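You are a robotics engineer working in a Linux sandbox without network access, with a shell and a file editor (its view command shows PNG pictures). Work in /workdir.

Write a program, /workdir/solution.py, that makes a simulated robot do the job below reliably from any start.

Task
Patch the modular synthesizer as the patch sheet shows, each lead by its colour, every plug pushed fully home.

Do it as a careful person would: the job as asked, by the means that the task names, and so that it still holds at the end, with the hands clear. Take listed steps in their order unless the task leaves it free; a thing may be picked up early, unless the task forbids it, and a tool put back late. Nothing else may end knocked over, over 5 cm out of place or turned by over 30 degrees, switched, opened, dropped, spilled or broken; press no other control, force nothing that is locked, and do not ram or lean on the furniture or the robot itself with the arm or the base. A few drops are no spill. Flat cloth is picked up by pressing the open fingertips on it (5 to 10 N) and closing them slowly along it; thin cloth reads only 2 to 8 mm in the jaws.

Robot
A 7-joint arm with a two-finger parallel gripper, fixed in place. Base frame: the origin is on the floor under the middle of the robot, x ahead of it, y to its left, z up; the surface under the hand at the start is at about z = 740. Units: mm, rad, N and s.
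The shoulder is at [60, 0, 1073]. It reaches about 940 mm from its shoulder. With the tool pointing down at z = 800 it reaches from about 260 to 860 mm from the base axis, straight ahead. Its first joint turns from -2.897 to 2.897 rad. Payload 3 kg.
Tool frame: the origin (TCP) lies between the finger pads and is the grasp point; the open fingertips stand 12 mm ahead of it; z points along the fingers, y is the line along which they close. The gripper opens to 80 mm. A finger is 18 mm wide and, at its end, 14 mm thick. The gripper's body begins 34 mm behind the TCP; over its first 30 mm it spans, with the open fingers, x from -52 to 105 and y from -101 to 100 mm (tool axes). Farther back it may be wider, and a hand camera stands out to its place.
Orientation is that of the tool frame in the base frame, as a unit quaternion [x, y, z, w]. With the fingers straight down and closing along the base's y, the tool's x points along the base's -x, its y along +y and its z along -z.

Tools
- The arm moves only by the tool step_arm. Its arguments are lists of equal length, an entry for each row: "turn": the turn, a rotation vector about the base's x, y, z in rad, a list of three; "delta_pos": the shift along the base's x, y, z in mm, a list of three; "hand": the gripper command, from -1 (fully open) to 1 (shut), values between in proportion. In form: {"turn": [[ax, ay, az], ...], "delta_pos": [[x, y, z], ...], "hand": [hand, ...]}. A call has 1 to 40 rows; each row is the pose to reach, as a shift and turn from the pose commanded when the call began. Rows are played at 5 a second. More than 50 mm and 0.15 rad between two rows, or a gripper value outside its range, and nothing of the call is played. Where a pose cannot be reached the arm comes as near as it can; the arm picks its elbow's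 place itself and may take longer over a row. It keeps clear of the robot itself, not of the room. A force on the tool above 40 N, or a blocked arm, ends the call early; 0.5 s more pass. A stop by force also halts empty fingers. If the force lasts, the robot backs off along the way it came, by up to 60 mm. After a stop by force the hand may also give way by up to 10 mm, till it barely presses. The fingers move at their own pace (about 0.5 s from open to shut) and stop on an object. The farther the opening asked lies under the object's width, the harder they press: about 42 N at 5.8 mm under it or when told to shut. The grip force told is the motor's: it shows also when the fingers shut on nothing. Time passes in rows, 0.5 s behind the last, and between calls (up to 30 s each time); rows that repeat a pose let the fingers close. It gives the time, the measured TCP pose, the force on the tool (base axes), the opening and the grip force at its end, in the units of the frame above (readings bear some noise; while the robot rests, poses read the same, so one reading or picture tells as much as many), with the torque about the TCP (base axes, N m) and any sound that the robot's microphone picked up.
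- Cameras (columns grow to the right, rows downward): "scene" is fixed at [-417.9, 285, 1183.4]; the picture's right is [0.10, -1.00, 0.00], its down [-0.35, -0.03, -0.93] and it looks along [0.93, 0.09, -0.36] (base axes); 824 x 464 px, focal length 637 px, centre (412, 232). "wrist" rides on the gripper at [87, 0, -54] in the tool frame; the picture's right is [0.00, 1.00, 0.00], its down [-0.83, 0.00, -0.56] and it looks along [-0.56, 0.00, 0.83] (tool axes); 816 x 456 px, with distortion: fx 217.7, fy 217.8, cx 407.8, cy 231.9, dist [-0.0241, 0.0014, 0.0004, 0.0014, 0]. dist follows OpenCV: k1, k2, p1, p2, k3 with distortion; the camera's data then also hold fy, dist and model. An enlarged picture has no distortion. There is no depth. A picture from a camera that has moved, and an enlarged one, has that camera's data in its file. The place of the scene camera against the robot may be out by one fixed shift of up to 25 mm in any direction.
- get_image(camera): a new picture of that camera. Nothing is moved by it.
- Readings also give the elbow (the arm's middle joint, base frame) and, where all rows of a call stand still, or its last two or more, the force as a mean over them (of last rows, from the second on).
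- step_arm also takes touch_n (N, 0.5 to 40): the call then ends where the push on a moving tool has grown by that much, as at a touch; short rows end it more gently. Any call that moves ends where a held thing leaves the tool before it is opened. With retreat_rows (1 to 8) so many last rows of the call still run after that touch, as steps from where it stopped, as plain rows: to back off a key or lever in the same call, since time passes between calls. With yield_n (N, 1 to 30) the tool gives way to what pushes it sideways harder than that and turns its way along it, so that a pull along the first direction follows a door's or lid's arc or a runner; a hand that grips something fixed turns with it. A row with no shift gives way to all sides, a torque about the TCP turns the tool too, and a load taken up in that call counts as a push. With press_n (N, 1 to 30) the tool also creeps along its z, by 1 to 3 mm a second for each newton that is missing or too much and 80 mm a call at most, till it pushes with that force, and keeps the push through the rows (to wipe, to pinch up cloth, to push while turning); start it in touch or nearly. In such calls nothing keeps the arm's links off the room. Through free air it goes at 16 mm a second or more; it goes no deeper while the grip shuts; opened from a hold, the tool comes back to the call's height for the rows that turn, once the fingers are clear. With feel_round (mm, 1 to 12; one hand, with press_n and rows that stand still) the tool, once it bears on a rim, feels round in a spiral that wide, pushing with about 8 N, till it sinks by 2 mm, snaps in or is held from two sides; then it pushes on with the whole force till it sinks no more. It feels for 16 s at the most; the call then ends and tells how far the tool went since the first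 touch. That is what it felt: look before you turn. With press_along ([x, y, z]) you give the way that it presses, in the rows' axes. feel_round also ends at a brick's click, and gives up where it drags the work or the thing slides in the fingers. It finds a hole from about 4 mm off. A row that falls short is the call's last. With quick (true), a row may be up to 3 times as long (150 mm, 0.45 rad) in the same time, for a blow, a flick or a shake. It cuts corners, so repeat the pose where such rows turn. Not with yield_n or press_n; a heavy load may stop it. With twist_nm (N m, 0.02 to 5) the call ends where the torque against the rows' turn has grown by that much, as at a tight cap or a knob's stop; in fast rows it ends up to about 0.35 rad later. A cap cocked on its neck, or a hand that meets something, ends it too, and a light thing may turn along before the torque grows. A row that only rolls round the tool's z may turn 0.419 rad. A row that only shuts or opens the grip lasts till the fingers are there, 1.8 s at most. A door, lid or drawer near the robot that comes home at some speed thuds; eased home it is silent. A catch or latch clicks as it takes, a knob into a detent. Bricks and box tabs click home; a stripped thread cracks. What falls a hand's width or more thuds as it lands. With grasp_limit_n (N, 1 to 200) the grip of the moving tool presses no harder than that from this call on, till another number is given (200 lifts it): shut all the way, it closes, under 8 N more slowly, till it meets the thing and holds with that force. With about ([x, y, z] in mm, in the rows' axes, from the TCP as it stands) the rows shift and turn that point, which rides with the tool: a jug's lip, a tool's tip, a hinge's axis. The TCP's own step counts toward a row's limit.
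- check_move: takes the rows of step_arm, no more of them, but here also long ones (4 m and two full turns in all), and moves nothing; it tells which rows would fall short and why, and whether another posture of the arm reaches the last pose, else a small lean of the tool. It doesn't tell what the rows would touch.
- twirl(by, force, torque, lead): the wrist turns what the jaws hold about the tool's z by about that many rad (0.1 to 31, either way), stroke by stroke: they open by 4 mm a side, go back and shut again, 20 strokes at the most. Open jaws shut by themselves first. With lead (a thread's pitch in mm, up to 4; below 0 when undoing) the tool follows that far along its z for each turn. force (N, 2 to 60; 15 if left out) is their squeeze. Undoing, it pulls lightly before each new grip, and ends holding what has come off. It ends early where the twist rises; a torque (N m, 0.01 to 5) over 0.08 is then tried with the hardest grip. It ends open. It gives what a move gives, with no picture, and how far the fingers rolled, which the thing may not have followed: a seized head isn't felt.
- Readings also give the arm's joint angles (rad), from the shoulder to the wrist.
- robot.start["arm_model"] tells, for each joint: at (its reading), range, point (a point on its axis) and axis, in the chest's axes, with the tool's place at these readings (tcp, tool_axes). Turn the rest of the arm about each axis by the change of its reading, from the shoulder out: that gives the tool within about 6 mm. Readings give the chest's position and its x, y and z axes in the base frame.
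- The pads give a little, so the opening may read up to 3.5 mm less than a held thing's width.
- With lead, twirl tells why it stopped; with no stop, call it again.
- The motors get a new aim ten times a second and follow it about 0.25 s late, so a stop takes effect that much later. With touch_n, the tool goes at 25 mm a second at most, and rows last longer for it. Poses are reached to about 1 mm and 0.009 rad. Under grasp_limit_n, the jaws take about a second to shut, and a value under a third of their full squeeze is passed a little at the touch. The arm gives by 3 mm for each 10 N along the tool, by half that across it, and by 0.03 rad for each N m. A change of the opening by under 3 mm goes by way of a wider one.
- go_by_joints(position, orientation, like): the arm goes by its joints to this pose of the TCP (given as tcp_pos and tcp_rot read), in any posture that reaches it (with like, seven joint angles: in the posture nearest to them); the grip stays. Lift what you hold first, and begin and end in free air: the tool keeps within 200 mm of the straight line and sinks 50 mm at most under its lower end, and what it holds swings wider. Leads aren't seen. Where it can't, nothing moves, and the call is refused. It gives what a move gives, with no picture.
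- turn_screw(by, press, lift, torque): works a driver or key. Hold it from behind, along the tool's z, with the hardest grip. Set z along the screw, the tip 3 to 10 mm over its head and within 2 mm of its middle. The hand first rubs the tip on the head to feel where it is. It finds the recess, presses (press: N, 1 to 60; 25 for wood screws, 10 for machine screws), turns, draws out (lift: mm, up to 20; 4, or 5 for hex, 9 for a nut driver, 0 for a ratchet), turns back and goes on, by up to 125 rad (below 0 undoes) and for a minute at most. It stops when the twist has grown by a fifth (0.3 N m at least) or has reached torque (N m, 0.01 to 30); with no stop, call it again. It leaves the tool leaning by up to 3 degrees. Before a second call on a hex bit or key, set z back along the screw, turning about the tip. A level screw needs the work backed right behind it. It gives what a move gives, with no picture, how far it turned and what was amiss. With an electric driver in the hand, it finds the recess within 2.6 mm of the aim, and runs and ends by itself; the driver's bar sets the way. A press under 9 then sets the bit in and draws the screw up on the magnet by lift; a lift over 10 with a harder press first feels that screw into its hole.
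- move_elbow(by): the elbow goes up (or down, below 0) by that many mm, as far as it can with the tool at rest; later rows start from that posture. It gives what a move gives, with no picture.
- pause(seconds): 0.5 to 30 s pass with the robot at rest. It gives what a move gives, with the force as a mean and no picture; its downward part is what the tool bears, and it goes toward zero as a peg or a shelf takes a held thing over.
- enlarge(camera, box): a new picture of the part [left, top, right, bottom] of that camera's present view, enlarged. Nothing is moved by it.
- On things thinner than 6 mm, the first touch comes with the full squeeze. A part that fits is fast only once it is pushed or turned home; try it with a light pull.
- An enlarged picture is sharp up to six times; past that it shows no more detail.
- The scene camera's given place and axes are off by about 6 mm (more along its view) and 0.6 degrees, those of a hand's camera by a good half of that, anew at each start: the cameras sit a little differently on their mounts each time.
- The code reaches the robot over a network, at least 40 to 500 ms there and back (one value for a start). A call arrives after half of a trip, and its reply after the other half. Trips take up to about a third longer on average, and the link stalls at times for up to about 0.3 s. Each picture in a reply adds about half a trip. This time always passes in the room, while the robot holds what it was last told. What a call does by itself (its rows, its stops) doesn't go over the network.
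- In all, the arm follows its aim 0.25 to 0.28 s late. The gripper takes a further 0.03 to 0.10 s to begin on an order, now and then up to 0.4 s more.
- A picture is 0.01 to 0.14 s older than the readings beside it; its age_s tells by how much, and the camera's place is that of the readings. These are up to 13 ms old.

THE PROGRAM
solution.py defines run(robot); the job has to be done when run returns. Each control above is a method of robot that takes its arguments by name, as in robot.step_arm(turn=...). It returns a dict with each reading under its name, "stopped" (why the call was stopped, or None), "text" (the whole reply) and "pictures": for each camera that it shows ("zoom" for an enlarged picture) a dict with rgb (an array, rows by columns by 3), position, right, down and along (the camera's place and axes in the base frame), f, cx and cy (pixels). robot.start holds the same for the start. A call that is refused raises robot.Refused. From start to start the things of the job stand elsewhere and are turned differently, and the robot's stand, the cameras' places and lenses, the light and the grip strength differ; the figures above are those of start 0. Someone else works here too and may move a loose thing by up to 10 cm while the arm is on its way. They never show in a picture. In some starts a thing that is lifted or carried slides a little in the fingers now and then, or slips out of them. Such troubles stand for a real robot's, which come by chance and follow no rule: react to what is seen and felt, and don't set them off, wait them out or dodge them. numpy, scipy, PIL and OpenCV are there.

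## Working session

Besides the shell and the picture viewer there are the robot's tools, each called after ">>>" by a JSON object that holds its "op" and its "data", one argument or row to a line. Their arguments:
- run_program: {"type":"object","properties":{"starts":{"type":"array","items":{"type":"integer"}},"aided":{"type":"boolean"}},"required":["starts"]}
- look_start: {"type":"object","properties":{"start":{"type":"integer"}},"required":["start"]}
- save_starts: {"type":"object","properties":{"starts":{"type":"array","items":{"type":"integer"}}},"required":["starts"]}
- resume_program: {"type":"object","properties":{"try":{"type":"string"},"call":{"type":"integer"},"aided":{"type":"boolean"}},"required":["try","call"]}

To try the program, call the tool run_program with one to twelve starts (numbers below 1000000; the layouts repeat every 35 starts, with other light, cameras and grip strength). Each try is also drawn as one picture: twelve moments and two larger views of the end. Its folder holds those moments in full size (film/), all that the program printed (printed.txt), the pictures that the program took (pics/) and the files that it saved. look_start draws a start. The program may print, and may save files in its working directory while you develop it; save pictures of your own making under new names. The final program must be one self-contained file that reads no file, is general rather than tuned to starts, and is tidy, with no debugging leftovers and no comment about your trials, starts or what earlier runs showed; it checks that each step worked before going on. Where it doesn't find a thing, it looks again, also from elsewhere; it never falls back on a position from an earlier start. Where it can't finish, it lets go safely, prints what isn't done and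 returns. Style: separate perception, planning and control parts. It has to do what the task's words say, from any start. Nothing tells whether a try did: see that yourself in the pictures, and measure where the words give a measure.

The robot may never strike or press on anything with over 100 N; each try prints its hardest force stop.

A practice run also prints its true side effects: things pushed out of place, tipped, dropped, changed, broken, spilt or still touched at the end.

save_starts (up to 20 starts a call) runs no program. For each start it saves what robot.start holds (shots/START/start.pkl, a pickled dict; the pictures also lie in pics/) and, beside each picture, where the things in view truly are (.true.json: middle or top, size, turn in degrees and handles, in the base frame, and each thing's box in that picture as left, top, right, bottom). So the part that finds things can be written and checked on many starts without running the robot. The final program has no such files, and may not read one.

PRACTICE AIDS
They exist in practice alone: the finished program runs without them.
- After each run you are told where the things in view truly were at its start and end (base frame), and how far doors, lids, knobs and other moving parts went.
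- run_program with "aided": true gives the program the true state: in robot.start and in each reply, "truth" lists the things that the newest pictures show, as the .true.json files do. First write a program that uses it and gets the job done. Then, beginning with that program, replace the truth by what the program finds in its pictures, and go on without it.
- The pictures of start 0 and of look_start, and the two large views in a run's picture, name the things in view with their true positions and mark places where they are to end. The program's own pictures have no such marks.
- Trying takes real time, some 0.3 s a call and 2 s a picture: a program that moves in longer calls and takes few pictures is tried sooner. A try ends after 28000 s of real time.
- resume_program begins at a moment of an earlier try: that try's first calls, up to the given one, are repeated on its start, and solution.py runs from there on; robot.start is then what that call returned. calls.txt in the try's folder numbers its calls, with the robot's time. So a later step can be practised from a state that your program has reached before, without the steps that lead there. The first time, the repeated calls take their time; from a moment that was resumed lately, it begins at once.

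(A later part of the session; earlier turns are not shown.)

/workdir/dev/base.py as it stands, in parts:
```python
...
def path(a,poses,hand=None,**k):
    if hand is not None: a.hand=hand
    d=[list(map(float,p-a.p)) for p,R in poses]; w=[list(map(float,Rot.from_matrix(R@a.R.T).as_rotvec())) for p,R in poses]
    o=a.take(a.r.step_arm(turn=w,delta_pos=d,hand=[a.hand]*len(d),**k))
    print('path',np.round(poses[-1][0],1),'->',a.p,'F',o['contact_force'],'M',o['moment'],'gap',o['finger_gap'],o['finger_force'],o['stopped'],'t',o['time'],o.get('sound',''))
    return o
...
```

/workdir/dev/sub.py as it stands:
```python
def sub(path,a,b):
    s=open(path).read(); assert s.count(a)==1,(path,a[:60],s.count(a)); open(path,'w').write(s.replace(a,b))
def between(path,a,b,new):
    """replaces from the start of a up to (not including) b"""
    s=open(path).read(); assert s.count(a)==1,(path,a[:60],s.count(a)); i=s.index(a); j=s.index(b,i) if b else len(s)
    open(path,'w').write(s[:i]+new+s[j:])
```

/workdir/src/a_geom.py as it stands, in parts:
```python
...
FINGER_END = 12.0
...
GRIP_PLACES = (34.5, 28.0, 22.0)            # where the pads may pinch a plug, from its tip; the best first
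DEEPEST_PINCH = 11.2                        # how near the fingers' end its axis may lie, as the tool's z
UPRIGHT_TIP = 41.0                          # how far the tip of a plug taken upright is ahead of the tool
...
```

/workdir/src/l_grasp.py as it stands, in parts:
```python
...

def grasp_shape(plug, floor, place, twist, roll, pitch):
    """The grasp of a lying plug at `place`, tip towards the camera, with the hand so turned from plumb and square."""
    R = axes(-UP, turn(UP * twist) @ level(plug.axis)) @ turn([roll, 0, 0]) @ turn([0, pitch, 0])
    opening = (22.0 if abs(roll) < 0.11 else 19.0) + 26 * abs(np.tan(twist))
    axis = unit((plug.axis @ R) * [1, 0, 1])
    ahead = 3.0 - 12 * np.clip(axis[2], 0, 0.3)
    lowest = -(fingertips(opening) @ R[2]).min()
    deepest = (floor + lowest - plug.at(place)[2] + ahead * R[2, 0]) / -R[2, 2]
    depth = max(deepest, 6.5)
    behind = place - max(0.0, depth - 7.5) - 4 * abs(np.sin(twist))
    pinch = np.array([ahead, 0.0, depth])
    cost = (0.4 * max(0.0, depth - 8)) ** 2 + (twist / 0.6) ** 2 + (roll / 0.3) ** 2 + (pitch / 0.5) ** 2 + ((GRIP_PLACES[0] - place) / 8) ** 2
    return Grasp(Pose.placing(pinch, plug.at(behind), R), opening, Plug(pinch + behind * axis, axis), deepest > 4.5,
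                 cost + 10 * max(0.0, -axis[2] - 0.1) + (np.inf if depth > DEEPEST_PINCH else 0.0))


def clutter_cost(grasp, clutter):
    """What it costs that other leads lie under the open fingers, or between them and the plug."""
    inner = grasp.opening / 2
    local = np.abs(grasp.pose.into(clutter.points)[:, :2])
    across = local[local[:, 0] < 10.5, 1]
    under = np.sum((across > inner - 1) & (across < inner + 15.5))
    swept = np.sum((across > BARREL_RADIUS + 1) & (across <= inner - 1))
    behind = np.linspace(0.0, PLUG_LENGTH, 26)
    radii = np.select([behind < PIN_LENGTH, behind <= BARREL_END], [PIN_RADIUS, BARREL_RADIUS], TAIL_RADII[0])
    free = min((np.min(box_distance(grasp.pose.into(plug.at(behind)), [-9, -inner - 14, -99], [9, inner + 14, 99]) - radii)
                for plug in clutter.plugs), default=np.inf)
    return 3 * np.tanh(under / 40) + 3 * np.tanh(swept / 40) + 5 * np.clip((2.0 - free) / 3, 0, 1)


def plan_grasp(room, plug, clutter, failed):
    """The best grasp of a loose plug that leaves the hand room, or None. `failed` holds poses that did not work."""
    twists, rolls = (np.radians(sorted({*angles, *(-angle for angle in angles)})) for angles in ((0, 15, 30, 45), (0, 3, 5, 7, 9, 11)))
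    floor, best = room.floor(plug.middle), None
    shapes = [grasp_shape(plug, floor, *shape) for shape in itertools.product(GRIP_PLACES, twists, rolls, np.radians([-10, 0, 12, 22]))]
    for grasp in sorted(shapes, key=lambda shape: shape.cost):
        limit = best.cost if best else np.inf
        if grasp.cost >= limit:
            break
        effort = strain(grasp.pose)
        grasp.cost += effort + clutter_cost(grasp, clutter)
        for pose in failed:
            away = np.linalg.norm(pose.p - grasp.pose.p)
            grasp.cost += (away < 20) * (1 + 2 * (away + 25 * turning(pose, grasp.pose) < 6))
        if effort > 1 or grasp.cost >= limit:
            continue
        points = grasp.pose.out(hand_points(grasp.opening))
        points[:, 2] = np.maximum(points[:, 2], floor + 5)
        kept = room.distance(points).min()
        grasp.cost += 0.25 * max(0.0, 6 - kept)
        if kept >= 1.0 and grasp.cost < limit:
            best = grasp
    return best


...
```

```bash
cd /workdir; cat src/d_plug.py src/b_view.py
```

```text
# ======================================================================================
# Perception: plugs
# ======================================================================================


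@dataclass
class Plug:
    tip: np.ndarray
    axis: np.ndarray            # the way the pin points
    support: float = 0.0        # the share of its outline that the pictures show

    def at(self, behind):
        """Points of the axis so far behind the tip."""
        return self.tip - np.multiply.outer(behind, self.axis)

    @property
    def middle(self):
        return self.at(PLUG_MIDDLE)

    def out_of(self, pose):
        return Plug(pose.out(self.tip), pose.R @ self.axis, self.support)

    def within(self, pose):
        return Plug(pose.into(self.tip), self.axis @ pose.R, self.support)


@dataclass
class Clutter:
    """What lies about a plug: points of leads, and other plugs."""
    points: np.ndarray
    plugs: list


def plug_outline(plug, eye):
    """The plug's outline seen from `eye`: points, points just outside them, and their part's name."""
    towards = eye - plug.middle
    near = unit(towards - plug.axis * (towards @ plug.axis))
    side = np.cross(plug.axis, near)
    distance = towards @ near
    points, outside, parts = [], [], []

    def flank(part, behind, radius):
        lean = np.clip(radius / distance, -1, 1) * np.ones_like(behind)
        for sign in (-1, 1):
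            out = np.outer(lean, near) + np.outer(sign * np.sqrt(1 - lean ** 2), side)
            points.append(plug.at(behind) + out * np.reshape(radius, (-1, 1)))
            outside.append(out)
            parts.extend([part] * len(behind))

    def rim(part, behind, radius, way, angles):
        centre = plug.at(behind)
        view = unit(eye - centre)
        tilt = way * view @ plug.axis
        bulge = -np.sign(tilt) * near
        points.append(centre + radius * (np.outer(np.cos(angles), bulge) + np.outer(np.sin(angles), side)))
        ahead = unit(way * plug.axis - view * tilt)
        out = np.outer(np.cos(angles), ahead) + np.outer(abs(tilt) * np.sin(angles), side)
        outside.append(out / np.linalg.norm(out, axis=1, keepdims=True))
        parts.extend([part] * len(angles))

    def crease(behind, radius, angles):
        if unit(plug.at(behind) - eye) @ plug.axis > -0.05:
            seen = "crease"
        else:
            seen = "hidden"
        points.append(plug.at(behind) + radius * (np.outer(np.cos(angles), near) + np.outer(np.sin(angles), side)))
        outside.append(np.outer(np.cos(angles), plug.axis) + np.outer(0.6 * np.sin(angles), side))
        parts.extend([seen] * len(angles))

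    flank("barrel", np.linspace(PIN_LENGTH + 1.5, BARREL_END - 1.5, 24), BARREL_RADIUS)
    flank("tail", np.linspace(BARREL_END + 3, PLUG_LENGTH - 1.5, 4), np.interp(np.linspace(3, 8.5, 4), (0, 10), TAIL_RADII))
    flank("pin", np.linspace(2.5, 9.0, 6), PIN_RADIUS)
    rim("front", PIN_LENGTH + 0.1, BARREL_RADIUS - 0.3, 1, np.radians([-58, -50, -42, -34, -27, 27, 34, 42, 50, 58]))
    rim("back", BARREL_END - 0.1, BARREL_RADIUS - 0.3, -1, np.radians([-62, -55, 55, 62]))
    for behind, radius, _ in CREASES:
        crease(behind, radius, np.radians(np.linspace(-28, 28, 7)))
    return np.vstack(points), np.vstack(outside), np.array(parts)


def find_edges(view, shade, plug, reach):
    """Searches across the expected outline, by colour, or within a short reach by contrast.

    Gives the edges' pixels, the outline's normals there, and how clear each edge is.
    """
    points, outside, parts = plug_outline(plug, view.pose.p)
    pixels = view.project(points)
    normals = view.project(points + 0.1 * outside) - pixels
    normals /= np.linalg.norm(normals, axis=1, keepdims=True) + 1e-9
    scale = float(view.scale(plug.middle))
    span = max(reach * scale, 1.6)
    offsets = np.arange(-np.ceil(span * 2), np.ceil(span * 2) + 1) / 2
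    line = pixels[:, None] + offsets[None, :, None] * normals[:, None]
    step = normals[:, None]
    metal, creased = parts == "pin", parts == "crease"
    wide = max(1.0, 0.4 * scale)
    fall = pick(shade, line - wide * step) - pick(shade, line + wide * step)
    if reach > 1.0:
        strength = np.where(metal[:, None], 0.0, fall) / 0.3
    else:
        image = view.rgb.astype(np.float32)
        strength = np.linalg.norm(pick(image, line + 0.8 * step) - pick(image, line - 0.8 * step), axis=-1)
        coloured = pick(shade, pixels - max(2.0, 1.2 * scale) * normals) - pick(shade, pixels + max(2.0, 1.2 * scale) * normals)
        strength *= (metal | (coloured > 0.3))[:, None] / 14.0
    if creased.any():
        across = max(1.2, 0.55 * scale) * step[creased]
        before, at, after = (np.log(pick(view.rgb, line[creased] + k * across).max(-1) + 8.0) for k in (-1, 0, 1))
        strength[creased] = ((before + after) / 2 - at) / 0.03
    strength = ndimage.gaussian_filter1d(strength, 1.0, axis=1) * (1 - 0.4 * (offsets / offsets[-1]) ** 2)
    best = np.clip(strength.argmax(1), 1, len(offsets) - 2)
    rows = np.arange(len(best))
    left, peak, right = (strength[rows, best + k] for k in (-1, 0, 1))
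    shift = offsets[best] + 0.25 * (left - right) / np.minimum(left - 2 * peak + right, -1e-6)
    clear = (peak > 1) & (peak >= left) & (peak >= right) & view.shows(pixels, span + 2)
    return pixels + np.where(clear, shift, 0.0)[:, None] * normals, normals, clear & (parts != "hidden")


def fit_plug(views, shades, plug, prior, reaches=(4.0, 2.5, 1.5, 0.7, 0.4)):
    """Fits the plug's outline to the pictures; `prior` gives further residuals of a pose."""
    for reach in reaches:
        edges = [find_edges(view, shade, plug, reach) for view, shade in zip(views, shades)]
        across = axes(plug.axis, np.roll(plug.axis, 1) + [0.3, -0.2, 0.1])[:, :2]
        start = plug

        def moved(x):
            axis = unit(start.axis + across @ x[3:] / 20)
            return Plug(start.middle + x[:3] + axis * PLUG_MIDDLE, axis)

        def misses(trial):
            return np.concatenate([((view.project(plug_outline(trial, view.pose.p)[0]) - pixels) * normals).sum(1)[clear]
                                   / view.scale(start.middle) for view, (pixels, normals, clear) in zip(views, edges)])

        fit = least_squares(lambda x: np.r_[misses(moved(x)), prior(moved(x)), 0.003 * x], np.zeros(5),
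                            loss="soft_l1", f_scale=reach / 6, max_nfev=8)
        plug = moved(fit.x)
    showing = sum(np.sum(plug_outline(plug, view.pose.p)[2] != "hidden") for view in views)
    plug.support = float(np.sum(np.abs(misses(plug)) < 0.45) / showing)
    return plug



def plug_likeness(view, shade, middles, ways):
    """How well plugs with these middles and axes would explain a colour map: up to 1."""
    side = np.cross(ways, view.pose.p - middles)
    side /= np.linalg.norm(side, axis=-1, keepdims=True) + 1e-9

    def coloured(along, across):
        places = np.array(list(itertools.product(along, across)), float)
        points = middles[:, None] + places[:, :1] * ways[:, None] + places[:, 1:] * side[:, None]
        return view.sample(shade, points).mean(1)

    barrel, tail = coloured((-11, -5, 5, 11), (-3.5, 0, 3.5)), coloured((-17, -21, -26), (0,))
    beside = 0.7 * coloured((-9, 0, 9), (-8, 8)) + 0.3 * coloured((-22,), (-6.5, 6.5))
    return barrel * (0.65 + 0.35 * tail) - 0.8 * beside - 0.6 * coloured((19, 24), (0,))


def best_two(values):
    """The second best of what several views say, so that two agree and the rest may be blind."""
    return np.sort(values, axis=0)[-min(2, len(values))]


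def colour_seeds(views, shades, table, around, reach, heights):
    """Points near `around` where two views show a spot of colour as wide as a plug, the fullest first."""
    seeds, fullness = [], []
    for height in heights:
        grid = plane_grid(flat_pose(around[0], around[1], table + height, 0.0), reach, reach, 2.0)
        plans = [view.sample(shade, grid) for view, shade in zip(views, shades)]
        full = best_two([cv2.GaussianBlur(plan, (0, 0), 1.5) - 0.6 * cv2.GaussianBlur(plan, (0, 0), 6.0) for plan in plans])
        seeds.append(grid[full > 0.33])
        fullness.append(full[full > 0.33])
    return np.vstack(seeds)[np.argsort(-np.concatenate(fullness))]


def spot_plugs(views, shades, seeds, floor):
    """Rough poses of loose plugs with their middles at seeds; `floor` gives the height under a point."""
    ways = np.array([heading(yaw) * np.cos(dip) - UP * np.sin(dip)
                     for dip in np.radians([-30, -15, 0, 15, 30, 50, 72]) for yaw in np.radians(np.arange(0, 360, 12))])
    above = np.repeat([seed[2] - floor(seed) for seed in seeds], len(ways))
    middles, ways = np.repeat(seeds, len(ways), axis=0), np.tile(ways, (len(seeds), 1))
    hovering = above + np.minimum(25 * ways[:, 2], -16 * ways[:, 2]) - 5.5
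    middles, ways, hovering = middles[hovering > -7], ways[hovering > -7], hovering[hovering > -7]
    if not len(middles):
        return []
    scores = best_two([plug_likeness(view, shade, middles, ways) for view, shade in zip(views, shades)])
    scores -= 0.1 * np.abs(ways[:, 2]) + np.clip(hovering / 100, 0, 0.15)
    pixels = [view.project(middles) for view in views]
    plugs = []
    while scores.max() > 0.45 and len(plugs) < 4:
        best = scores.argmax()
        plugs.append(Plug(middles[best] + ways[best] * PLUG_MIDDLE, ways[best]))
        for view, seen in zip(views, pixels):
            line = view.project(plugs[-1].at(np.linspace(10, 48, 12)))
            scores[cKDTree(line).query(seen)[0] < 6 * view.scale(middles[best])] = 0
    return plugs


def measure_loose(views, shades, plug, floor):
    """Refines a loose plug's pose; it does not sink into what it lies on, and is inclined to rest on it."""
    def resting(trial):
        above = trial.at(np.array([PIN_LENGTH, BARREL_END]))[:, 2] - floor - BARREL_RADIUS
        return np.r_[10 * np.minimum(above, 0.0), 0.7 * np.tanh(above / 1.5)]

    return fit_plug(views, shades, plug, resting)


def lead_points(views, shades, table, around, reach, heights, step):
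    """Points near `around` where two views show a lead."""
    grids = np.array([plane_grid(flat_pose(around[0], around[1], table + height, 0.0), reach, reach, step) for height in heights])
    return grids[best_two([view.sample(shade, grids) for view, shade in zip(views, shades)]) > 0.5]


def without(view, shade, plug):
    """A colour map with this plug rubbed out."""
    points, outside, _ = plug_outline(plug, view.pose.p)
    return cv2.fillConvexPoly(shade.copy(), cv2.convexHull(view.project(points + 1.2 * outside).round().astype(np.int32)), 0.0)


def seated_gap(view, shade, mouth):
    """How far the barrel of a plug in the jack at `mouth` is from the panel; None if no such plug shows."""
    near = level(view.pose.p - mouth)
    heights = np.arange(-8.0, 34.0, 0.25)

    def coloured(ahead, aside):
        return view.sample(shade, mouth + ahead * near + np.outer(aside, np.cross(UP, near))[:, None] + np.outer(heights, UP))

    face, beside = coloured(BARREL_RADIUS - 0.7, (-2.0, 0.0, 2.0)).mean(0), coloured(0.0, (-8.5, 8.5)).min(0)
    gaps = np.arange(-2.0, PIN_LENGTH, 0.25)
    foot = [face[np.abs(heights - gap - 2) < 2].mean() - face[np.abs(heights - gap + 2) < 2].mean() for gap in gaps]
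    body = [(face - beside)[np.abs(heights - gap - 10) < 10].mean() for gap in gaps]
    best = int(np.argmax(np.add(foot, body)))
    return float(gaps[best]) if foot[best] > 0.55 and body[best] > 0.6 else None


def spot_held(view, shade, tool, guess):
    """The rough pose of the plug between the jaws, in the tool frame, from where its colour ends and from its creases."""
    eye, aside = tool.into(view.pose.p) * [1, 0, 1], np.arange(-10.0, 10.1, 0.25)
    sights = np.arange(-30.0, 42.0, 0.1) / 110 + np.radians(45)

    def rays(angles):
        return np.stack([-np.sin(angles), 0 * angles, np.cos(angles)], -1)

    def sight_of(points):
        return np.arctan2(eye[0] - points[:, 0], points[:, 2] - eye[2])

    strip = tool.out(eye + 110 * rays(sights)[:, None] + np.outer(aside, [0, 1, 0]))
    colour = view.sample(shade, strip)
    middle = max(aside[np.abs(aside) < 3], key=lambda y: colour.sum(0) @ np.interp(np.abs(aside - y), (4, 7, 9), (1, -1, 0)))
    core, wide = (np.abs(aside - middle) < half for half in (0.9, 4.0))
    line, full = colour[:, core].mean(1), ndimage.uniform_filter1d(colour[:, wide].mean(1), 81, origin=-40)
    starts = (np.roll(line, -8) - np.roll(line, 8)) * full
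    front = 8 + np.argmax(ndimage.uniform_filter1d(starts, 17)[8:-8])
    if starts[front] < 0.4:
        return None
    light = ndimage.gaussian_filter1d(np.log(view.sample(view.rgb, strip[:, core]).max(-1) + 8.0).mean(1), 1.0)

    dips, ranges = (grid.ravel() for grid in np.meshgrid(np.radians(np.arange(-40, 125, 0.5)), np.arange(75.0, 140.0, 1.5)))
    ways, near = rays(dips - np.pi / 2), rays(dips - np.pi)
    from_behind = ways @ rays(sights[front]) > 0
    edge = eye + ranges[:, None] * rays(sights[front]) + [0, middle, 0]
    tips = edge + PIN_LENGTH * ways - np.where(from_behind, BARREL_RADIUS - 0.5, PIN_RADIUS)[:, None] * near
    middles = tips - PLUG_MIDDLE * ways
    scores = plug_likeness(view, shade, tool.out(middles), ways @ tool.R.T)
    for behind, radius, width in CREASES:
        span = round(width / 0.1)
        valley = (np.roll(light, span) + np.roll(light, -span)) / 2 - light
        points = tips - behind * ways + radius * near
        visible = np.sum((points - eye) * ways, axis=1) > -5
        scores += visible * 0.35 * (np.tanh(np.interp(sight_of(points), sights, valley) / 0.1) - 0.3)
    scores -= 0.1 * np.min([box_distance(tips - behind * ways, [-9, -9, -10], [9, 9, FINGER_END]) for behind in (15, 27, 39)], axis=0).clip(0)
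    surprise = 0.03 * np.linalg.norm(middles - guess.middle, axis=1) + 0.8 * np.linalg.norm(ways - guess.axis, axis=1)
    best = np.argmax(scores - np.where(from_behind, 0.4, 1.0) * surprise)
    return Plug(tips[best], ways[best])


def measure_held(view, shade, tool, guess):
    """The plug between the jaws, in the tool frame, or None if the picture shows none there."""
    def refined(rough):
        def between_jaws(trial):
            held = trial.within(tool)
            return np.r_[30 * held.axis[1], 0.02 * (held.middle - rough.middle), 0.6 * (held.axis - rough.axis)]

        if rough.axis[2] < 0.7:
            return Plug(rough.tip, rough.axis, 0.4)
        return fit_plug([view], [shade], rough.out_of(tool), between_jaws, (1.2, 0.9, 0.7, 0.5, 0.4)).within(tool)

    spotted = spot_held(view, shade, tool, guess)
    options = [refined(spotted)] if spotted else []
    if guess.axis[2] >= 0.7:
        options.append(refined(guess))
    return max((plug for plug in options if plug.support > 0.25), key=lambda plug: plug.support, default=None)


# ======================================================================================
# Perception: pictures
# ======================================================================================


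class View:
    """A picture with its camera. `mount` corrects the camera's stated place (shift, turn)."""

    def __init__(self, picture, mount=None):
        self.rgb = picture["rgb"]
        stated = np.column_stack([picture["right"], picture["down"], picture["along"]])
        self.stated = Pose(np.array(picture["position"], float), Rotation.from_matrix(stated).as_matrix())
        self.focal = np.array([picture["f"], picture.get("fy", picture["f"])], float)
        self.centre = np.array([picture["cx"], picture["cy"]], float) - 0.5
        self.dist = np.array(picture.get("dist", np.zeros(5)), float)
        self.size = np.array(self.rgb.shape[1::-1])
        self.set_mount(np.zeros(6) if mount is None else mount)

    def set_mount(self, mount):
        self.pose = Pose(self.stated.out(mount[:3]), self.stated.R @ turn(mount[3:]))

    def project(self, points):
        """Pixels of points; those behind or far beside the camera land outside the picture."""
        local = self.pose.into(points)
        depth = np.maximum(local[..., 2], 1e-3)
        x, y = local[..., 0] / depth, local[..., 1] / depth
        r2 = np.minimum(x * x + y * y, 9.0)
        k1, k2, p1, p2, k3 = self.dist
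        gain = 1 + r2 * (k1 + r2 * (k2 + r2 * k3))
        xy = np.clip(x * y, -9.0, 9.0)
        bent = np.stack([x * gain + 2 * p1 * xy + p2 * (r2 + 2 * np.minimum(x * x, 9.0)),
                         y * gain + 2 * p2 * xy + p1 * (r2 + 2 * np.minimum(y * y, 9.0))], -1)
        return np.clip(bent * self.focal + self.centre, -1e4, 1e4)

    def rays(self, pixels):
        pixels = np.asarray(pixels, float)
        matrix = np.array([[self.focal[0], 0, self.centre[0]], [0, self.focal[1], self.centre[1]], [0, 0, 1]])
        flat = cv2.undistortPoints(pixels.reshape(-1, 1, 2), matrix, self.dist).reshape(pixels.shape)
        rays = np.concatenate([flat, np.ones(flat.shape[:-1] + (1,))], -1) @ self.pose.R.T
        return rays / np.linalg.norm(rays, axis=-1, keepdims=True)

    def on_plane(self, pixels, point, normal=UP):
        rays = self.rays(pixels)
        return self.pose.p + rays * (((point - self.pose.p) @ normal) / (rays @ normal))[..., None]

    def shows(self, pixels, margin=0):
        return np.all((pixels >= margin) & (pixels <= self.size - 1 - margin), axis=-1)

    def scale(self, points):
        """Pixels per mm at these points."""
        return self.focal[0] / np.maximum(self.pose.into(points)[..., 2], 1.0)

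    def sample(self, image, points, outside=0):
        """Values of an image of this view at the pixels of points."""
        return pick(image, self.project(points), outside)


def pick(image, pixels, outside=0):
    """Interpolated values of an image at pixels of any shape (..., 2)."""
    flat = pixels.reshape(-1, 2).astype(np.float32)
    count = len(flat)
    block = np.zeros((-(-count // 1024) * 1024, 2), np.float32)
    block[:count] = flat
    values = cv2.remap(image, block.reshape(-1, 1024, 2), None, cv2.INTER_LINEAR,
                       borderMode=cv2.BORDER_CONSTANT, borderValue=(outside,) * 4)
    return values.reshape((-1,) + image.shape[2:])[:count].reshape(pixels.shape[:-1] + image.shape[2:])


def plane_grid(pose, half_x, half_y, step):
    """Points of a frame's xy plane, as rows along y and columns along x."""
    xs = np.arange(-round(half_x / step), round(half_x / step) + 1) * step
    ys = np.arange(-round(half_y / step), round(half_y / step) + 1) * step
    x, y = np.meshgrid(xs, ys)
    return pose.out(np.stack([x, y, np.zeros_like(x)], -1))


def grey(rgb):
    return cv2.cvtColor(rgb, cv2.COLOR_RGB2GRAY).astype(np.float32)



def colour_map(rgb, gains, colour):
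    """How much each pixel looks like this lead, from 0 to 1."""
    balanced = cv2.GaussianBlur(rgb.astype(np.float32), (0, 0), 0.6) * gains.astype(np.float32)
    red, green, blue = cv2.split(balanced)
    top = np.maximum(np.maximum(red, green), blue)
    saturation = (top - np.minimum(np.minimum(red, green), blue)) / (top + 8)
    hue = np.degrees(np.arctan2(0.866 * (green - blue), red - (green + blue) / 2))
    own_hue, hue_range, least = COLOURS[colour]
    off = np.abs((hue - own_hue + 180) % 360 - 180)
    return np.clip((saturation - least) / 0.2 + 0.5, 0, 1) * np.clip((hue_range - off) / 5 + 0.5, 0, 1)
```

```bash
cd /workdir; cat src/k_room.py dev/t_cl.py dev/off.py dev/trace.py dev/tlist.py dev/rec.py
```

```text
# ======================================================================================
# Planning: room for the hand
# ======================================================================================


def lattice(xs, ys, zs):
    return np.array(list(itertools.product(xs, ys, zs)), float)


def fingertips(opening):
    """The corners and edges of the fingers' ends, in the tool frame."""
    inner = opening / 2
    return lattice((-9, 0, 9), (-inner - 14, -inner - 7, -inner, inner, inner + 7, inner + 14), (FINGER_END,))


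def hand_points(opening):
    """Points on the undersides of the fingers, the gripper, its camera and the wrist, in the tool frame."""
    flanks = [lattice((-9, 9), (-opening / 2 - out, opening / 2 + out), (z,)) for out, z in ((16, 0), (21, -14), (26, -28))]
    camera = [lattice((x,), (-15, -5, 5, 15), (z,)) for x, z in
              ((35, -66), (48, -66), (61, -66), (75, -61), (86, -54), (97, -47), (105, -58), (111, -72))]
    wrist = [60 * heading(angle) + UP * z for angle in np.arange(0, 6.2, np.pi / 6) for z in (-130, -190, -250)]
    return np.vstack([fingertips(opening), *flanks, *camera, wrist,
                      lattice((-20, -7, 7, 20), np.linspace(-102, 102, 21), (-34,)),
                      lattice((-22, 22), (-102, -60, 60, 102), (-65, -100)),
                      lattice((-52, -40, -28), np.linspace(-30, 30, 6), (-50,))])


def box_distance(points, low, high):
    """The distance from an axis-parallel box; below zero inside it."""
    beyond = np.maximum(np.subtract(low, points), points - high)
    return np.linalg.norm(np.maximum(beyond, 0), axis=-1) + np.minimum(beyond.max(-1), 0)


class Room:
    """What is known to stand on and around the table."""

    def __init__(self, panel, sheet):
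        self.panel, self.sheet = panel, sheet
        self.table = panel.p[2] - PANEL_HEIGHT
        self.plugged = {}                   # jack: colour of the plug in it
        self.others = cKDTree(np.full((1, 3), 1e5))

    def add_surfaces(self, points):
        """Takes as obstacles those surface points that are not the synthesizer's, the sheet's or the arm's."""
        unknown = (np.minimum(self.from_case(points), self.from_sheet(points)) > 22) & (np.linalg.norm(points[:, :2], axis=1) > 230)
        self.others = cKDTree(obstacle_columns(points[unknown], self.table))

    def from_case(self, points):
        local = np.abs(self.panel.into(points) + UP * 200) - UP * 200
        rim = CASE_HEIGHT - PANEL_HEIGHT
        return np.min([box_distance(local, [-99, -99, -200], [CASE_HALF[0], CASE_FRONT, 0]),
                       box_distance(local, [CASE_HALF[0] - 14, -99, -200], [*CASE_HALF, rim]),
                       box_distance(local, [-99, PANEL_HALF_DEPTH, -200], [CASE_HALF[0], CASE_FRONT, rim])], axis=0)

    def from_sheet(self, points):
        top = SHEET_SIZE[1] * np.sin(SHEET_SLOPE)
        around = box_distance(self.sheet.into(points), [-SHEET_SIZE[0] / 2, 0, -200], [SHEET_SIZE[0] / 2, SHEET_STAND, top])
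        return np.maximum(around, sheet_face(self.sheet).into(points)[..., 2]) - 3

    def distance(self, points, ignore=None):
        """How far points are from everything but the table, the loose leads and the plug in jack `ignore`."""
        local = self.panel.into(points)
        nearest = np.min([self.from_case(points), self.from_sheet(points), box_distance(local, *KNOB_STRIP),
                          self.others.query(points, distance_upper_bound=45.0)[0] - 3], axis=0)
        for jack in self.plugged.keys() - {ignore}:
            top = JACKS[jack] + UP * (PLUG_LENGTH - PIN_LENGTH)
            nearest = np.minimum(nearest, box_distance(local, JACKS[jack], top) - BARREL_RADIUS - 1)
        return np.minimum(nearest, 40.0)

    def clearance(self, poses, points, ignore=None):
        """For each pose, the least distance that these points of the tool keep."""
        return self.distance(np.array([pose.out(points) for pose in poses]), ignore).min(1)

    def floor(self, point):
        """The height of what lies under a point: the panel or the table."""
        return self.panel.p[2] if np.all(np.abs(self.panel.into(point)[:2]) < CASE_HALF) else self.table

    def outward(self, point):
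        """The way along which the hand can lie beside the nearest side of the case."""
        x, y, _ = self.panel.into(point)
        return self.panel.R @ ([np.sign(x), 0, 0] if abs(y) - CASE_HALF[1] > abs(x) - CASE_HALF[0] + 20 else [0, -1, 0])

    def hides(self, eye, point):
        return bool(self.distance(np.linspace(point + 4 * unit(eye - point), eye, 60)).min() < 0)


def strain(pose):
    """Zero where the arm reaches a pose with ease, and over 1 where it does not reach it."""
    wrist = pose.out([0, 0, -207.0]) - SHOULDER
    down = wrist @ pose.R[:, 2]
    stretch = np.hypot(np.sqrt(max(wrist @ wrist - down ** 2, 0.0)) - 88.0, down)
    roll = wrist_roll(pose)
    return max(0.0, (stretch - 690) / 30, (330 - np.linalg.norm(pose.p[:2])) / 60,
               1 + (ROLL_RANGE[0] - roll) / 0.25, 1 + (roll - ROLL_RANGE[1]) / 0.25)


def turning(start, end):
    return float(np.linalg.norm(lean_and_yaw(end) - lean_and_yaw(start)))


def route(room, start, end, points, anchor=None):
    """Waypoints from one pose in free air to another, on the first way that keeps these tool points clear.

    With an anchor, the way keeps as near to it as the lead in the hand needs.
    """
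    def lifted(pose, height):
        place = pose.p + UP * max(0.0, room.panel.p[2] + height - pose.p[2])
        if anchor is not None:
            place += level(anchor - place) * max(0.0, np.linalg.norm(place - anchor) - max(SLACK_REACH, np.linalg.norm(pose.p - anchor))) * 1.2
        return Pose(place, pose.R)

    ways = []
    for height in (CRUISE, CRUISE + 60, CRUISE + 130):
        first, last = lifted(start, height), lifted(end, height)
        between = room.panel.into((first.p + last.p) / 2)
        hub = room.panel.out([np.clip(between[0], -200, 200), -70.0, between[2]])
        ways += [[first, last, end], [first, Pose(hub, first.R), Pose(hub, last.R), last, end]]
    need = min(12.0, room.clearance([start, end], points).min() - 1)
    kept = []
    for way in ways:
        kept.append(room.clearance(interpolate([start, *way], 20.0, 0.15), points).min())
        if kept[-1] >= need:
            return way
    return ways[int(np.argmax(kept))]


def viewpoints(room, target, start, facing=None):
    """Two poses side by side from which the hand camera looks down on a point of the table."""
    yaws = np.r_[yaw_of(start if facing is None else Pose(target, axes(-UP, facing))) + np.radians(np.arange(0, 360, 30))]
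    points, options = hand_points(LOOKING_OPENING), []
    around = target + lattice((-25, 25), (-25, 25), (0,))
    around = np.vstack([target, around[room.distance(around) > 6]])
    for yaw, back in itertools.product(yaws, (30.0, 0.0, 75.0)):
        R = axes(-UP, heading(yaw))
        poses = [Pose(np.r_[target[:2], room.panel.p[2] + CRUISE] + R @ [-back, aside, 0], R) for aside in (-110, -50, 0, 50, 110)]
        hidden = [np.mean([room.hides(pose.out(CAMERA_PLACE), point) for point in around]) for pose in poses]
        costs = [6 * blind + 10 * (strain(pose) > 1) + 0.5 * strain(pose) + max(0.0, 20 - kept)
                 for pose, blind, kept in zip(poses, hidden, room.clearance(poses, points))]
        cost = 0.4 * angle_between(R[:, 0], heading(yaws[0])) + abs(back - 30) / 100
        for first, second, extra in ((1, 3, 0.0), (0, 2, 0.3), (2, 4, 0.3)):
            options.append((cost + extra + costs[first] + costs[second], [poses[first], poses[second]]))
    return sorted(min(options, key=lambda option: option[0])[1], key=lambda pose: np.linalg.norm(pose.p - start.p))
from off import *
import time
for name in sys.argv[1:]:
  r,J=offline(name); P=J.room.panel
  for t in r.T:
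    if t['name']=='look_for_plugs' and t['res']!='EXC':
        at(r,J,t['n1']-1); plugs,vs=t['res']; views=[r.view(v[1]) for v in vs]
        for p in plugs:
            t0=time.time(); c=J.clutter(p,views); t1=time.time(); g=lib.plan_grasp(J.room,p,c,[])
            print(t['n1']-1,t['args'][0],f(P.into(p.middle),0),'room %.1f'%J.room.distance(p.at(np.linspace(16,40,7))).min(),'others',[(f(P.into(o.middle),0),round(o.support,2)) for o in c.plugs],G(g),'t %.1f %.1f'%(t1-t0,time.time()-t1))
from tr import *
class Replay:
    class Refused(Exception): pass
    def __init__(s,r): s.r=r; s.i=0; s.start=s.get(0)
    def get(s,i):
        o=dict(s.r.L[i][2]); o['pictures']={c:{**p,'rgb':cv2.imdecode(p['rgb'],1)} for c,p in (o.get('pictures') or {}).items()}; return o
    def __getattr__(s,name):
        def f(**k):
            s.i+=1; assert s.r.L[s.i][0]==name,(s.i,name); return s.get(s.i)
        return f
def offline(name):
    r=Run(name); J=lib.Patcher(Replay(r)); J.survey(); return r,J
def at(r,J,i):
    """state as of log index i"""
    t=[t for t in r.T if t['n1']<=i+1 and t['panel']][-1]; J.room.panel=t['panel']; J.room.plugged=dict(t['plugged']); J.arm.aim=r.pose(max(j for j in range(i+1) if 'tcp_pos' in r.L[j][2]))
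def G(g): return None if g is None else f"c{g.cost:.1f} o{g.opening:.0f} roll{np.degrees(g.pose.R[2,1]):.0f} pitch{np.degrees(g.pose.R[2,0]):.0f} tip{f(g.held.tip)}"


import functools as _ft, copy as _cp, traceback as _tb
_REC=[None]
def _plain(v):
    if isinstance(v,Plug): return ('Plug',v.tip.copy(),v.axis.copy(),v.support)
    if isinstance(v,Pose): return ('Pose',v.p.copy(),v.R.copy())
    if isinstance(v,Grasp): return ('Grasp',_plain(v.pose),v.opening,_plain(v.held),v.grounded,v.cost)
    if isinstance(v,View): return ('View',getattr(v,'idx',None))
    if isinstance(v,(list,tuple)): return [_plain(x) for x in v]
    if isinstance(v,np.ndarray): return v.copy() if v.size<200 else None
    if isinstance(v,dict): return dict(v)
    if isinstance(v,(int,float,str,bool,np.floating,np.integer)): return v
    return None
def _short(v,P=None):
    if isinstance(v,Plug): return f"P{fmt(v.tip if np.abs(v.tip).max()<200 or P is None else P.into(v.tip))}{np.round(v.axis if np.abs(v.tip).max()<200 or P is None else v.axis@P.R,2).tolist()}s{v.support:.2f}".replace(' ','').replace('s0.00','').replace('-0.0,','0,').replace('0.0,','0,')
    if isinstance(v,Grasp): return f"G(c{v.cost:.1f},o{v.opening:.0f},roll{np.degrees(v.pose.R[2,1]):.0f},pitch{np.degrees(v.pose.R[2,0]):.0f},{_short(v.held)})"
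    if isinstance(v,Pose): return fmt(P.into(v.p)) if P else fmt(v.p)
    if isinstance(v,(list,tuple)): return '['+' '.join(_short(x,P) for x in v if not isinstance(x,View))+']'
    if isinstance(v,np.ndarray): return fmt(v) if v.size<10 else '#'
    if isinstance(v,(float,np.floating)): return '%.2f'%v
    if isinstance(v,dict): return str(v)
    return str(v) if v is None or isinstance(v,(int,str,np.integer)) else ''
_JOB=[None]
def _wrap(f,name,method):
    @_ft.wraps(f)
    def g(*a,**k):
        if method: _JOB[0]=a[0]
        J=_JOB[0]; n0=len(_REC[0].log); res='EXC'
        try:
            res=f(*a,**k); return res
        finally:
            P=J.room.panel if J and J.room else None
            st=dict(name=name,n0=n0,n1=len(_REC[0].log),args=_plain(a[1:] if method else a),res=_plain(res),held=_plain(J.held) if J else None,panel=_plain(P),mount=J.camera.mount.copy(),gains=J.gains,plugged=dict(J.room.plugged) if P else {},sheet=_plain(J.room.sheet) if P else None,aim=_plain(J.arm.aim))
            _REC[0].trace.append(st)
            if name not in _QUIET: print(f"#{_REC[0].calls} t{J.arm.reading['time']:.0f} {name}",*[x for x in a if isinstance(x,(str,int,np.integer))],'->',_short(res,P),*(['| held',_short(J.held),'gap',J.arm.gap,'F',fmt(J.arm.force)] if method and J.held else []))
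    return g
for _n in _TRACE_F: globals()[_n]=_wrap(globals()[_n],_n,False)
for _n in _TRACE_M: setattr(Patcher,_n,_wrap(getattr(Patcher,_n),_n,True))
_vi=View.__init__
def _vinit(s,picture,mount=None):
    _vi(s,picture,mount); s.idx=len(_REC[0].log)-1
View.__init__=_vinit
_run=run
def run(robot):
    robot=Recorder(robot); _REC[0]=robot
    try: _run(robot)
    finally:
        robot.save()
        J=_JOB[0]; print('\n'*1000+' '*3000); print('RESULT',len(J.room.plugged) if J and J.room else None,'t',J.arm.reading['time'])


_TRACE_F=['calibrate','spot_plugs','measure_loose','plan_grasp','plan_roll','measure_held','plan_laying']
_TRACE_M=['survey','seek_panel','look_for_plugs','find_grasp','close_on','stand_upright','line_up','press_home','plug_in','overlook','inspect','unplug','find_hole','sweep_round','look_at_held','lay_out','put_down']
_QUIET=['look_at_held','press_home','spot_plugs','measure_loose','measure_held','plug_in','seek_panel','survey','find_grasp','plan_roll']


import pickle as _pk, time as _tm
class Recorder:
    def __init__(s,robot):
        s._r=robot; s.start=robot.start; s.Refused=robot.Refused; s.log=[]; s.trace=[]; s.calls=0; s.t0=_tm.time(); s._add('start',{},robot.start,0)
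    def _add(s,name,k,o,dt):
        o=dict(o)
        if 'pictures' in o: o['pictures']={c:{**p,'rgb':cv2.imencode('.png',p['rgb'])[1]} for c,p in o['pictures'].items()}
        s.log.append((name,k,o,dt))
    def __getattr__(s,name):
        def f(**k):
            s.calls+=1; t=_tm.time(); o=getattr(s._r,name)(**k); s._add(name,k,o,_tm.time()-t); return o
        return f
    def save(s):
        _pk.dump(s.log,open('log.pkl','wb')); _pk.dump(s.trace,open('trace.pkl','wb')); print('real time %.0f s, calls %d'%(_tm.time()-s.t0,len(s.log)))

def fmt(a): return np.array2string(np.asarray(a,float),precision=1,suppress_small=True,separator=',').replace(' ','')
def rep(arm,tag,P=None):
    o=arm.reading; extra=[l for l in o['text'].split('\n') if l.split(':')[0] not in('time','tcp_pos','tcp_rot','contact_force','moment','finger_gap','finger_force','joint angles','elbow','chest position','chest axes',"joints allow a turn about the tool's z of")]
    print(tag,o['time'],fmt(arm.pose.p if P is None else P.into(arm.pose.p)),'e',fmt(arm.pose.p-arm.aim.p),'F',fmt(arm.force),'gap',arm.gap,o['finger_force'],[e[:150] for e in extra])
def tru(o,name):
    print('    ',[(t['centre'],t['yaw'],t['tilt'],t['foot_top_z']) for t in o.get('truth',[]) if name in t['name'] and 'yaw' in t])
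def recorded(f):
    def run(robot):
        robot=Recorder(robot)
        try: f(robot)
        finally: robot.save()
    return run
```

```bash
cd /workdir; cat > /tmp/ed.py <<'E'
import sys; sys.path.insert(0,'dev')
from sub import *
p='src/l_grasp.py'
sub(p,"def grasp_shape(plug, floor, place, twist, roll, pitch):","def grasp_shape(plug, floor, place, width, twist, roll, pitch):")
sub(p,"opening = (22.0 if abs(roll) < 0.11 else 19.0) + 26 * abs(np.tan(twist))","opening = width + 26 * abs(np.tan(twist))")
sub(p,"""    cost = (0.4 * max(0.0, depth - 8)) ** 2 + (twist / 0.6) ** 2 + (roll / 0.3) ** 2 + (pitch / 0.5) ** 2 + ((GRIP_PLACES[0] - place) / 8) ** 2
""","""    cost = (0.4 * max(0.0, depth - 8)) ** 2 + (twist / 0.6) ** 2 + (roll / 0.3) ** 2 + (pitch / 0.5) ** 2
    cost += ((GRIP_PLACES[0] - place) / 7) ** 2 + (GRIP_WIDTHS[0] - width) / 12
""")
sub(p,"[9, inner + 14, 99]) - radii)","[9, inner + 14, FINGER_END]) - radii)")
sub(p,"5 * np.clip((2.0 - free) / 3, 0, 1)","np.interp(free, (-4.5, -1.5, 2.0), (5.0, 0.8, 0.0))")
sub(p,"""    shapes = [grasp_shape(plug, floor, *shape) for shape in itertools.product(GRIP_PLACES, twists, rolls, np.radians([-10, 0, 12, 22]))]
""","""    pitches = np.radians([-10, 0, 12, 22])
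    shapes = [grasp_shape(plug, floor, *shape) for shape in itertools.product(GRIP_PLACES, GRIP_WIDTHS, twists, rolls, pitches)]
""")
sub('src/a_geom.py',"DEEPEST_PINCH = 11.2 ","GRIP_WIDTHS = (22.0, 18.0)                  # how far the jaws may be open as they come down round it\nDEEPEST_PINCH = 11.2 ")
E
python3 /tmp/ed.py; dev/b.sh; cd dev; ls ../runs | tail -8; python3 t_cl.py 013_start0 013_start8
```

```text
011_start33
011_start8
012_start0
012_start8
013_start0
013_start8
014_start0
014_start8
25 blue (-281,-178,-47) room 40.0 others [('(-236,-170,-47)', 0.85)] c0.0 o22 roll0 pitch0 tip(37.5,0.0,6.6) t 0.3 0.1
25 blue (-236,-170,-47) room 40.0 others [('(-281,-178,-47)', 0.86)] c0.0 o22 roll0 pitch0 tip(37.5,0.0,6.6) t 0.3 0.1
57 blue (-226,-55,-47) room 40.0 others [] c2.3 o22 roll-9 pitch0 tip(34.6,0.0,10.4) t 0.1 0.3
89 red (-253,40,-47) room 40.0 others [('(-299,32,-47)', 0.85)] c0.8 o37 roll-3 pitch0 tip(34.7,0.0,7.3) t 0.3 0.1
89 red (-299,32,-47) room 40.0 others [('(-253,40,-47)', 0.85)] c1.9 o48 roll3 pitch0 tip(33.0,0.0,10.2) t 0.3 0.2
127 red (-237,-13,-46) room 40.0 others [] c2.1 o22 roll11 pitch0 tip(34.0,0.0,11.7) t 0.1 0.3
127 red (-73,-42,14) room -4.7 others [] c0.2 o29 roll0 pitch0 tip(29.9,0.0,20.3) t 0.3 0.1
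153 green (-119,-174,-47) room 40.0 others [] c0.4 o22 roll5 pitch0 tip(36.2,0.0,8.7) t 0.1 0.1
185 green (-110,-81,-46) room 9.7 others [] None t 0.1 0.7
185 green (-115,-15,22) room -5.4 others [] c0.2 o29 roll0 pitch0 tip(24.1,0.0,29.0) t 0.3 0.1
220 green (-236,-138,-47) room 40.0 others [] c0.2 o29 roll0 pitch0 tip(36.5,0.0,6.6) t 0.1 0.1
252 orange (210,-19,-47) room 29.1 others [('(256,-13,-47)', 0.77)] c4.1 o18 roll11 pitch0 tip(27.6,0.0,10.9) t 0.3 0.5
252 orange (256,-13,-47) room 40.0 others [('(210,-19,-47)', 0.8)] c1.2 o22 roll9 pitch0 tip(34.6,0.0,10.4) t 0.3 0.2
289 orange (192,-21,-44) room 10.5 others [] None t 0.1 1.2
318 orange (299,16,-47) room 40.0 others [('(297,59,-47)', 0.71)] c0.3 o18 roll0 pitch0 tip(37.5,0.0,6.6) t 0.3 0.1
350 purple (297,59,-47) room 40.0 others [('(336,83,-47)', 0.6)] c0.0 o22 roll0 pitch0 tip(37.5,0.0,6.6) t 0.3 0.1
350 purple (336,83,-47) room 40.0 others [('(297,59,-47)', 0.6)] c0.0 o22 roll0 pitch0 tip(37.5,0.0,6.6) t 0.3 0.1
387 purple (281,16,-47) room 40.0 others [] c0.0 o22 roll0 pitch0 tip(37.5,0.0,6.5) t 0.1 0.1
25 blue (-286,75,-47) room 40.0 others [('(-331,67,-47)', 0.82)] c1.1 o37 roll3 pitch0 tip(34.3,0.0,9.1) t 0.3 0.2
25 blue (-331,67,-47) room 40.0 others [('(-286,75,-47)', 0.84)] c2.8 o48 roll3 pitch-10 tip(32.4,0.0,5.9) t 0.3 0.4
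62 blue (-322,-61,-47) room 40.0 others [('(-298,-64,-47)', 0.84), ('(-255,-82,-47)', 0.87)] c3.5 o48 roll0 pitch12 tip(24.2,0.0,13.5) t 0.4 0.2
75 blue (-322,-61,-47) room 40.0 others [('(-255,-82,-47)', 0.85), ('(-299,-65,-47)', 0.85), ('(-280,-3,-47)', 0.35)] c4.0 o48 roll-5 pitch0 tip(24.7,0.0,11.8) t 0.5 0.2
106 red (-285,-79,-47) room 40.0 others [('(-255,-82,-47)', 0.87)] c3.0 o18 roll-3 pitch0 tip(37.3,0.0,7.7) t 0.2 0.2
106 red (-255,-82,-47) room 40.0 others [('(-285,-79,-47)', 0.88)] c1.5 o18 roll3 pitch0 tip(37.2,0.0,7.8) t 0.3 0.1
121 red (-285,-79,-47) room 40.0 others [('(-254,-82,-47)', 0.84)] c1.1 o18 roll0 pitch0 tip(37.5,0.0,6.6) t 0.2 0.1
121 red (-254,-82,-47) room 40.0 others [('(-285,-79,-47)', 0.85)] c0.6 o18 roll0 pitch0 tip(37.5,0.0,6.6) t 0.3 0.1
134 red (-284,-79,-47) room 40.0 others [('(-254,-82,-47)', 0.84)] c1.0 o18 roll0 pitch0 tip(37.5,0.0,6.6) t 0.3 0.1
134 red (-254,-82,-47) room 40.0 others [('(-284,-79,-47)', 0.85)] c0.6 o18 roll0 pitch0 tip(37.5,0.0,6.6) t 0.3 0.1
177 red (-75,-45,6) room -4.5 others [] c1.2 o22 roll0 pitch0 tip(37.2,0.0,7.3) t 0.1 0.2
190 red (-75,-44,5) room -5.0 others [] c1.2 o22 roll0 pitch0 tip(37.5,0.0,6.6) t 0.1 0.2
216 green (-86,-126,-47) room 40.0 others [] c2.5 o29 roll9 pitch0 tip(32.9,0.0,9.7) t 0.1 0.3
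220 green (297,-153,-46) room 40.0 others [] c0.0 o22 roll0 pitch0 tip(37.4,0.0,6.7) t 0.1 0.1
252 green (-55,-124,-47) room 40.0 others [] c2.0 o22 roll-9 pitch0 tip(34.5,0.0,10.5) t 0.1 0.3
278 orange (256,-53,-46) room 40.0 others [('(211,-42,-46)', 0.8), ('(345,-59,-46)', 0.69)] c0.9 o22 roll9 pitch0 tip(34.8,0.0,10.7) t 0.4 0.2
278 orange (211,-42,-46) room 30.2 others [('(256,-53,-46)', 0.84)] c2.9 o22 roll11 pitch0 tip(34.0,0.0,10.8) t 0.3 0.5
314 orange (185,-34,-45) room 5.7 others [] None t 0.1 1.1
348 orange (266,-123,-47) room 40.0 others [] c0.0 o22 roll0 pitch0 tip(37.5,0.0,6.6) t 0.1 0.1
374 purple (345,-59,-47) room 40.0 others [('(390,-47,-47)', 0.55)] c0.0 o22 roll0 pitch0 tip(37.5,0.0,6.6) t 0.3 0.1
374 purple (390,-47,-47) room 40.0 others [('(345,-59,-47)', 0.58)] c1.0 o37 roll0 pitch12 tip(31.4,0.0,15.0) t 0.3 0.2
411 purple (346,-51,-47) room 40.0 others [] c0.0 o22 roll0 pitch0 tip(37.5,0.0,6.6) t 0.1 0.1
```

>>> {"op": "run_program", "data": {
  "starts": [1,2],
  "aided": true
}}

```text
start 1: the program ran to its end; ended at 739 s after 415 calls; force stops 1, the hardest at 40 N; side effects: none; picture: runs/015_start1/film.png
truly, at the start (base frame, mm): blue patch lead middle [330.0, 573.0, 742.0]; blue patch plug middle [237.0, 510.0, 745.0], turned -44.0 degrees; blue patch plug middle [269.0, 478.0, 745.0], turned -44.0 degrees; red patch lead middle [264.0, 419.0, 742.0]; red patch plug middle [163.0, 368.0, 745.0], turned -51.0 degrees; red patch plug middle [192.0, 332.0, 745.0], turned -51.0 degrees; green patch lead middle [348.0, 142.0, 742.0]; green patch plug middle [202.0, 270.0, 745.0], turned -134.0 degrees; green patch plug middle [494.0, 15.0, 745.0], turned -134.0 degrees; orange patch lead middle [677.0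, 148.0, 742.0]; orange patch plug middle [624.0, 48.0, 745.0], turned -40.0 degrees; purple patch lead middle [790.0, 20.0, 742.0]; purple patch plug middle [677.0, 14.0, 745.0], turned -75.0 degrees; purple patch plug middle [689.0, -30.0, 745.0], turned -75.0 degrees; address label middle [143.0, 564.0, 815.0], turned -45.0 degrees; label feeder middle [161.0, 583.0, 777.0], turned -45.0 degrees
truly, at the end (base frame, mm): blue patch lead middle [396.0, 390.0, 836.0]; blue patch plug middle [389.0, 308.0, 803.0], turned -4.0 degrees; blue patch plug middle [346.0, 357.0, 803.0], turned 29.0 degrees; red patch lead middle [418.0, 313.0, 821.0]; red patch plug middle [347.0, 271.0, 803.0], turned 49.0 degrees; red patch plug middle [432.0, 257.0, 803.0], turned 49.0 degrees; green patch lead middle [360.0, 241.0, 845.0]; green patch plug middle [347.0, 313.0, 803.0], turned -105.0 degrees; green patch plug middle [475.0, 208.0, 803.0], turned 86.0 degrees; orange patch lead middle [604.0, 164.0, 811.0]; orange patch plug middle [519.0, 158.0, 803.0], turned -179.0 degrees; purple patch lead middle [558.0, 39.0, 785.0]; purple patch plug middle [678.0, 94.0, 746.0], turned 123.0 degrees; purple patch plug middle [520.0, 114.0, 803.0], turned -148.0 degrees; modular synthesizer middle [434.0, 237.0, 768.0], turned -49.0 degrees; address label middle [143.0, 564.0, 815.0], turned -45.0 degrees
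                                                                                                                                                                                                                                                                                                                                                                                                                                                                                                                                                                                                                                                                                                                                                                                                                                                                                                                                                                                                                                                                                                                                                                                                                                                                                                                                                                                                                                                                                                                                                                                                                                                                                                                                                                                                                                                                                                                                                                                                                                                                                                                                                                                                                                                                                                                                                                                                                                                                                                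                                                                                  
RESULT 8 t 738.8

start 2: the program ran to its end; ended at 870 s after 437 calls; force stops 0; side effects: none; picture: runs/015_start2/film.png
truly, at the start (base frame, mm): blue patch lead middle [295.0, 656.0, 742.0]; blue patch plug middle [218.0, 570.0, 745.0], turned -22.0 degrees; blue patch plug middle [260.0, 552.0, 745.0], turned -22.0 degrees; red patch lead middle [436.0, 629.0, 742.0]; red patch plug middle [351.0, 557.0, 745.0], turned -41.0 degrees; red patch plug middle [385.0, 527.0, 745.0], turned -41.0 degrees; green patch lead middle [445.0, 244.0, 742.0]; green patch plug middle [294.0, 366.0, 745.0], turned -132.0 degrees; green patch plug middle [595.0, 122.0, 745.0], turned -132.0 degrees; orange patch lead middle [751.0, 281.0, 742.0]; orange patch plug middle [662.0, 207.0, 745.0], turned -32.0 degrees; orange patch plug middle [702.0, 183.0, 745.0], turned -32.0 degrees; purple patch lead middle [773.0, 190.0, 742.0]; purple patch plug middle [727.0, 86.0, 745.0], turned -12.0 degrees; purple patch plug middle [772.0, 76.0, 745.0], turned -12.0 degrees
truly, at the end (base frame, mm): blue patch lead middle [489.0, 535.0, 827.0]; blue patch plug middle [490.0, 451.0, 803.0], turned -1.0 degrees; blue patch plug middle [446.0, 500.0, 803.0], turned 28.0 degrees; red patch lead middle [482.0, 447.0, 829.0]; red patch plug middle [448.0, 414.0, 803.0], turned -177.0 degrees; red patch plug middle [534.0, 401.0, 803.0], turned 31.0 degrees; green patch lead middle [469.0, 370.0, 810.0]; green patch plug middle [448.0, 456.0, 803.0], turned -83.0 degrees; green patch plug middle [577.0, 352.0, 803.0], turned 99.0 degrees; orange patch lead middle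 [538.0, 294.0, 822.0]; orange patch plug middle [492.0, 364.0, 803.0], turned 89.0 degrees; orange patch plug middle [621.0, 302.0, 803.0], turned -83.0 degrees; purple patch lead middle [580.0, 344.0, 827.0]; purple patch plug middle [622.0, 258.0, 803.0], turned 33.0 degrees; purple patch plug middle [535.0, 315.0, 803.0], turned -90.0 degrees; modular synthesizer middle [536.0, 381.0, 768.0], turned -49.0 degrees
                                                                                                                                                                                                                                                                                                                                                                                                                                                                                                                                                                                                                                                                                                                                                                                                                                                                                                                                                                                                                                                                                                                                                                                                                                                                                                                                                                                                                                                                                                                                                                                                                                                                                                                                                                                                                                                                                                                                                                                                                                                           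                                                                                                                                                                                                                                                                                                                                                                                                                                                                                                                      
RESULT 10 t 870.2
```

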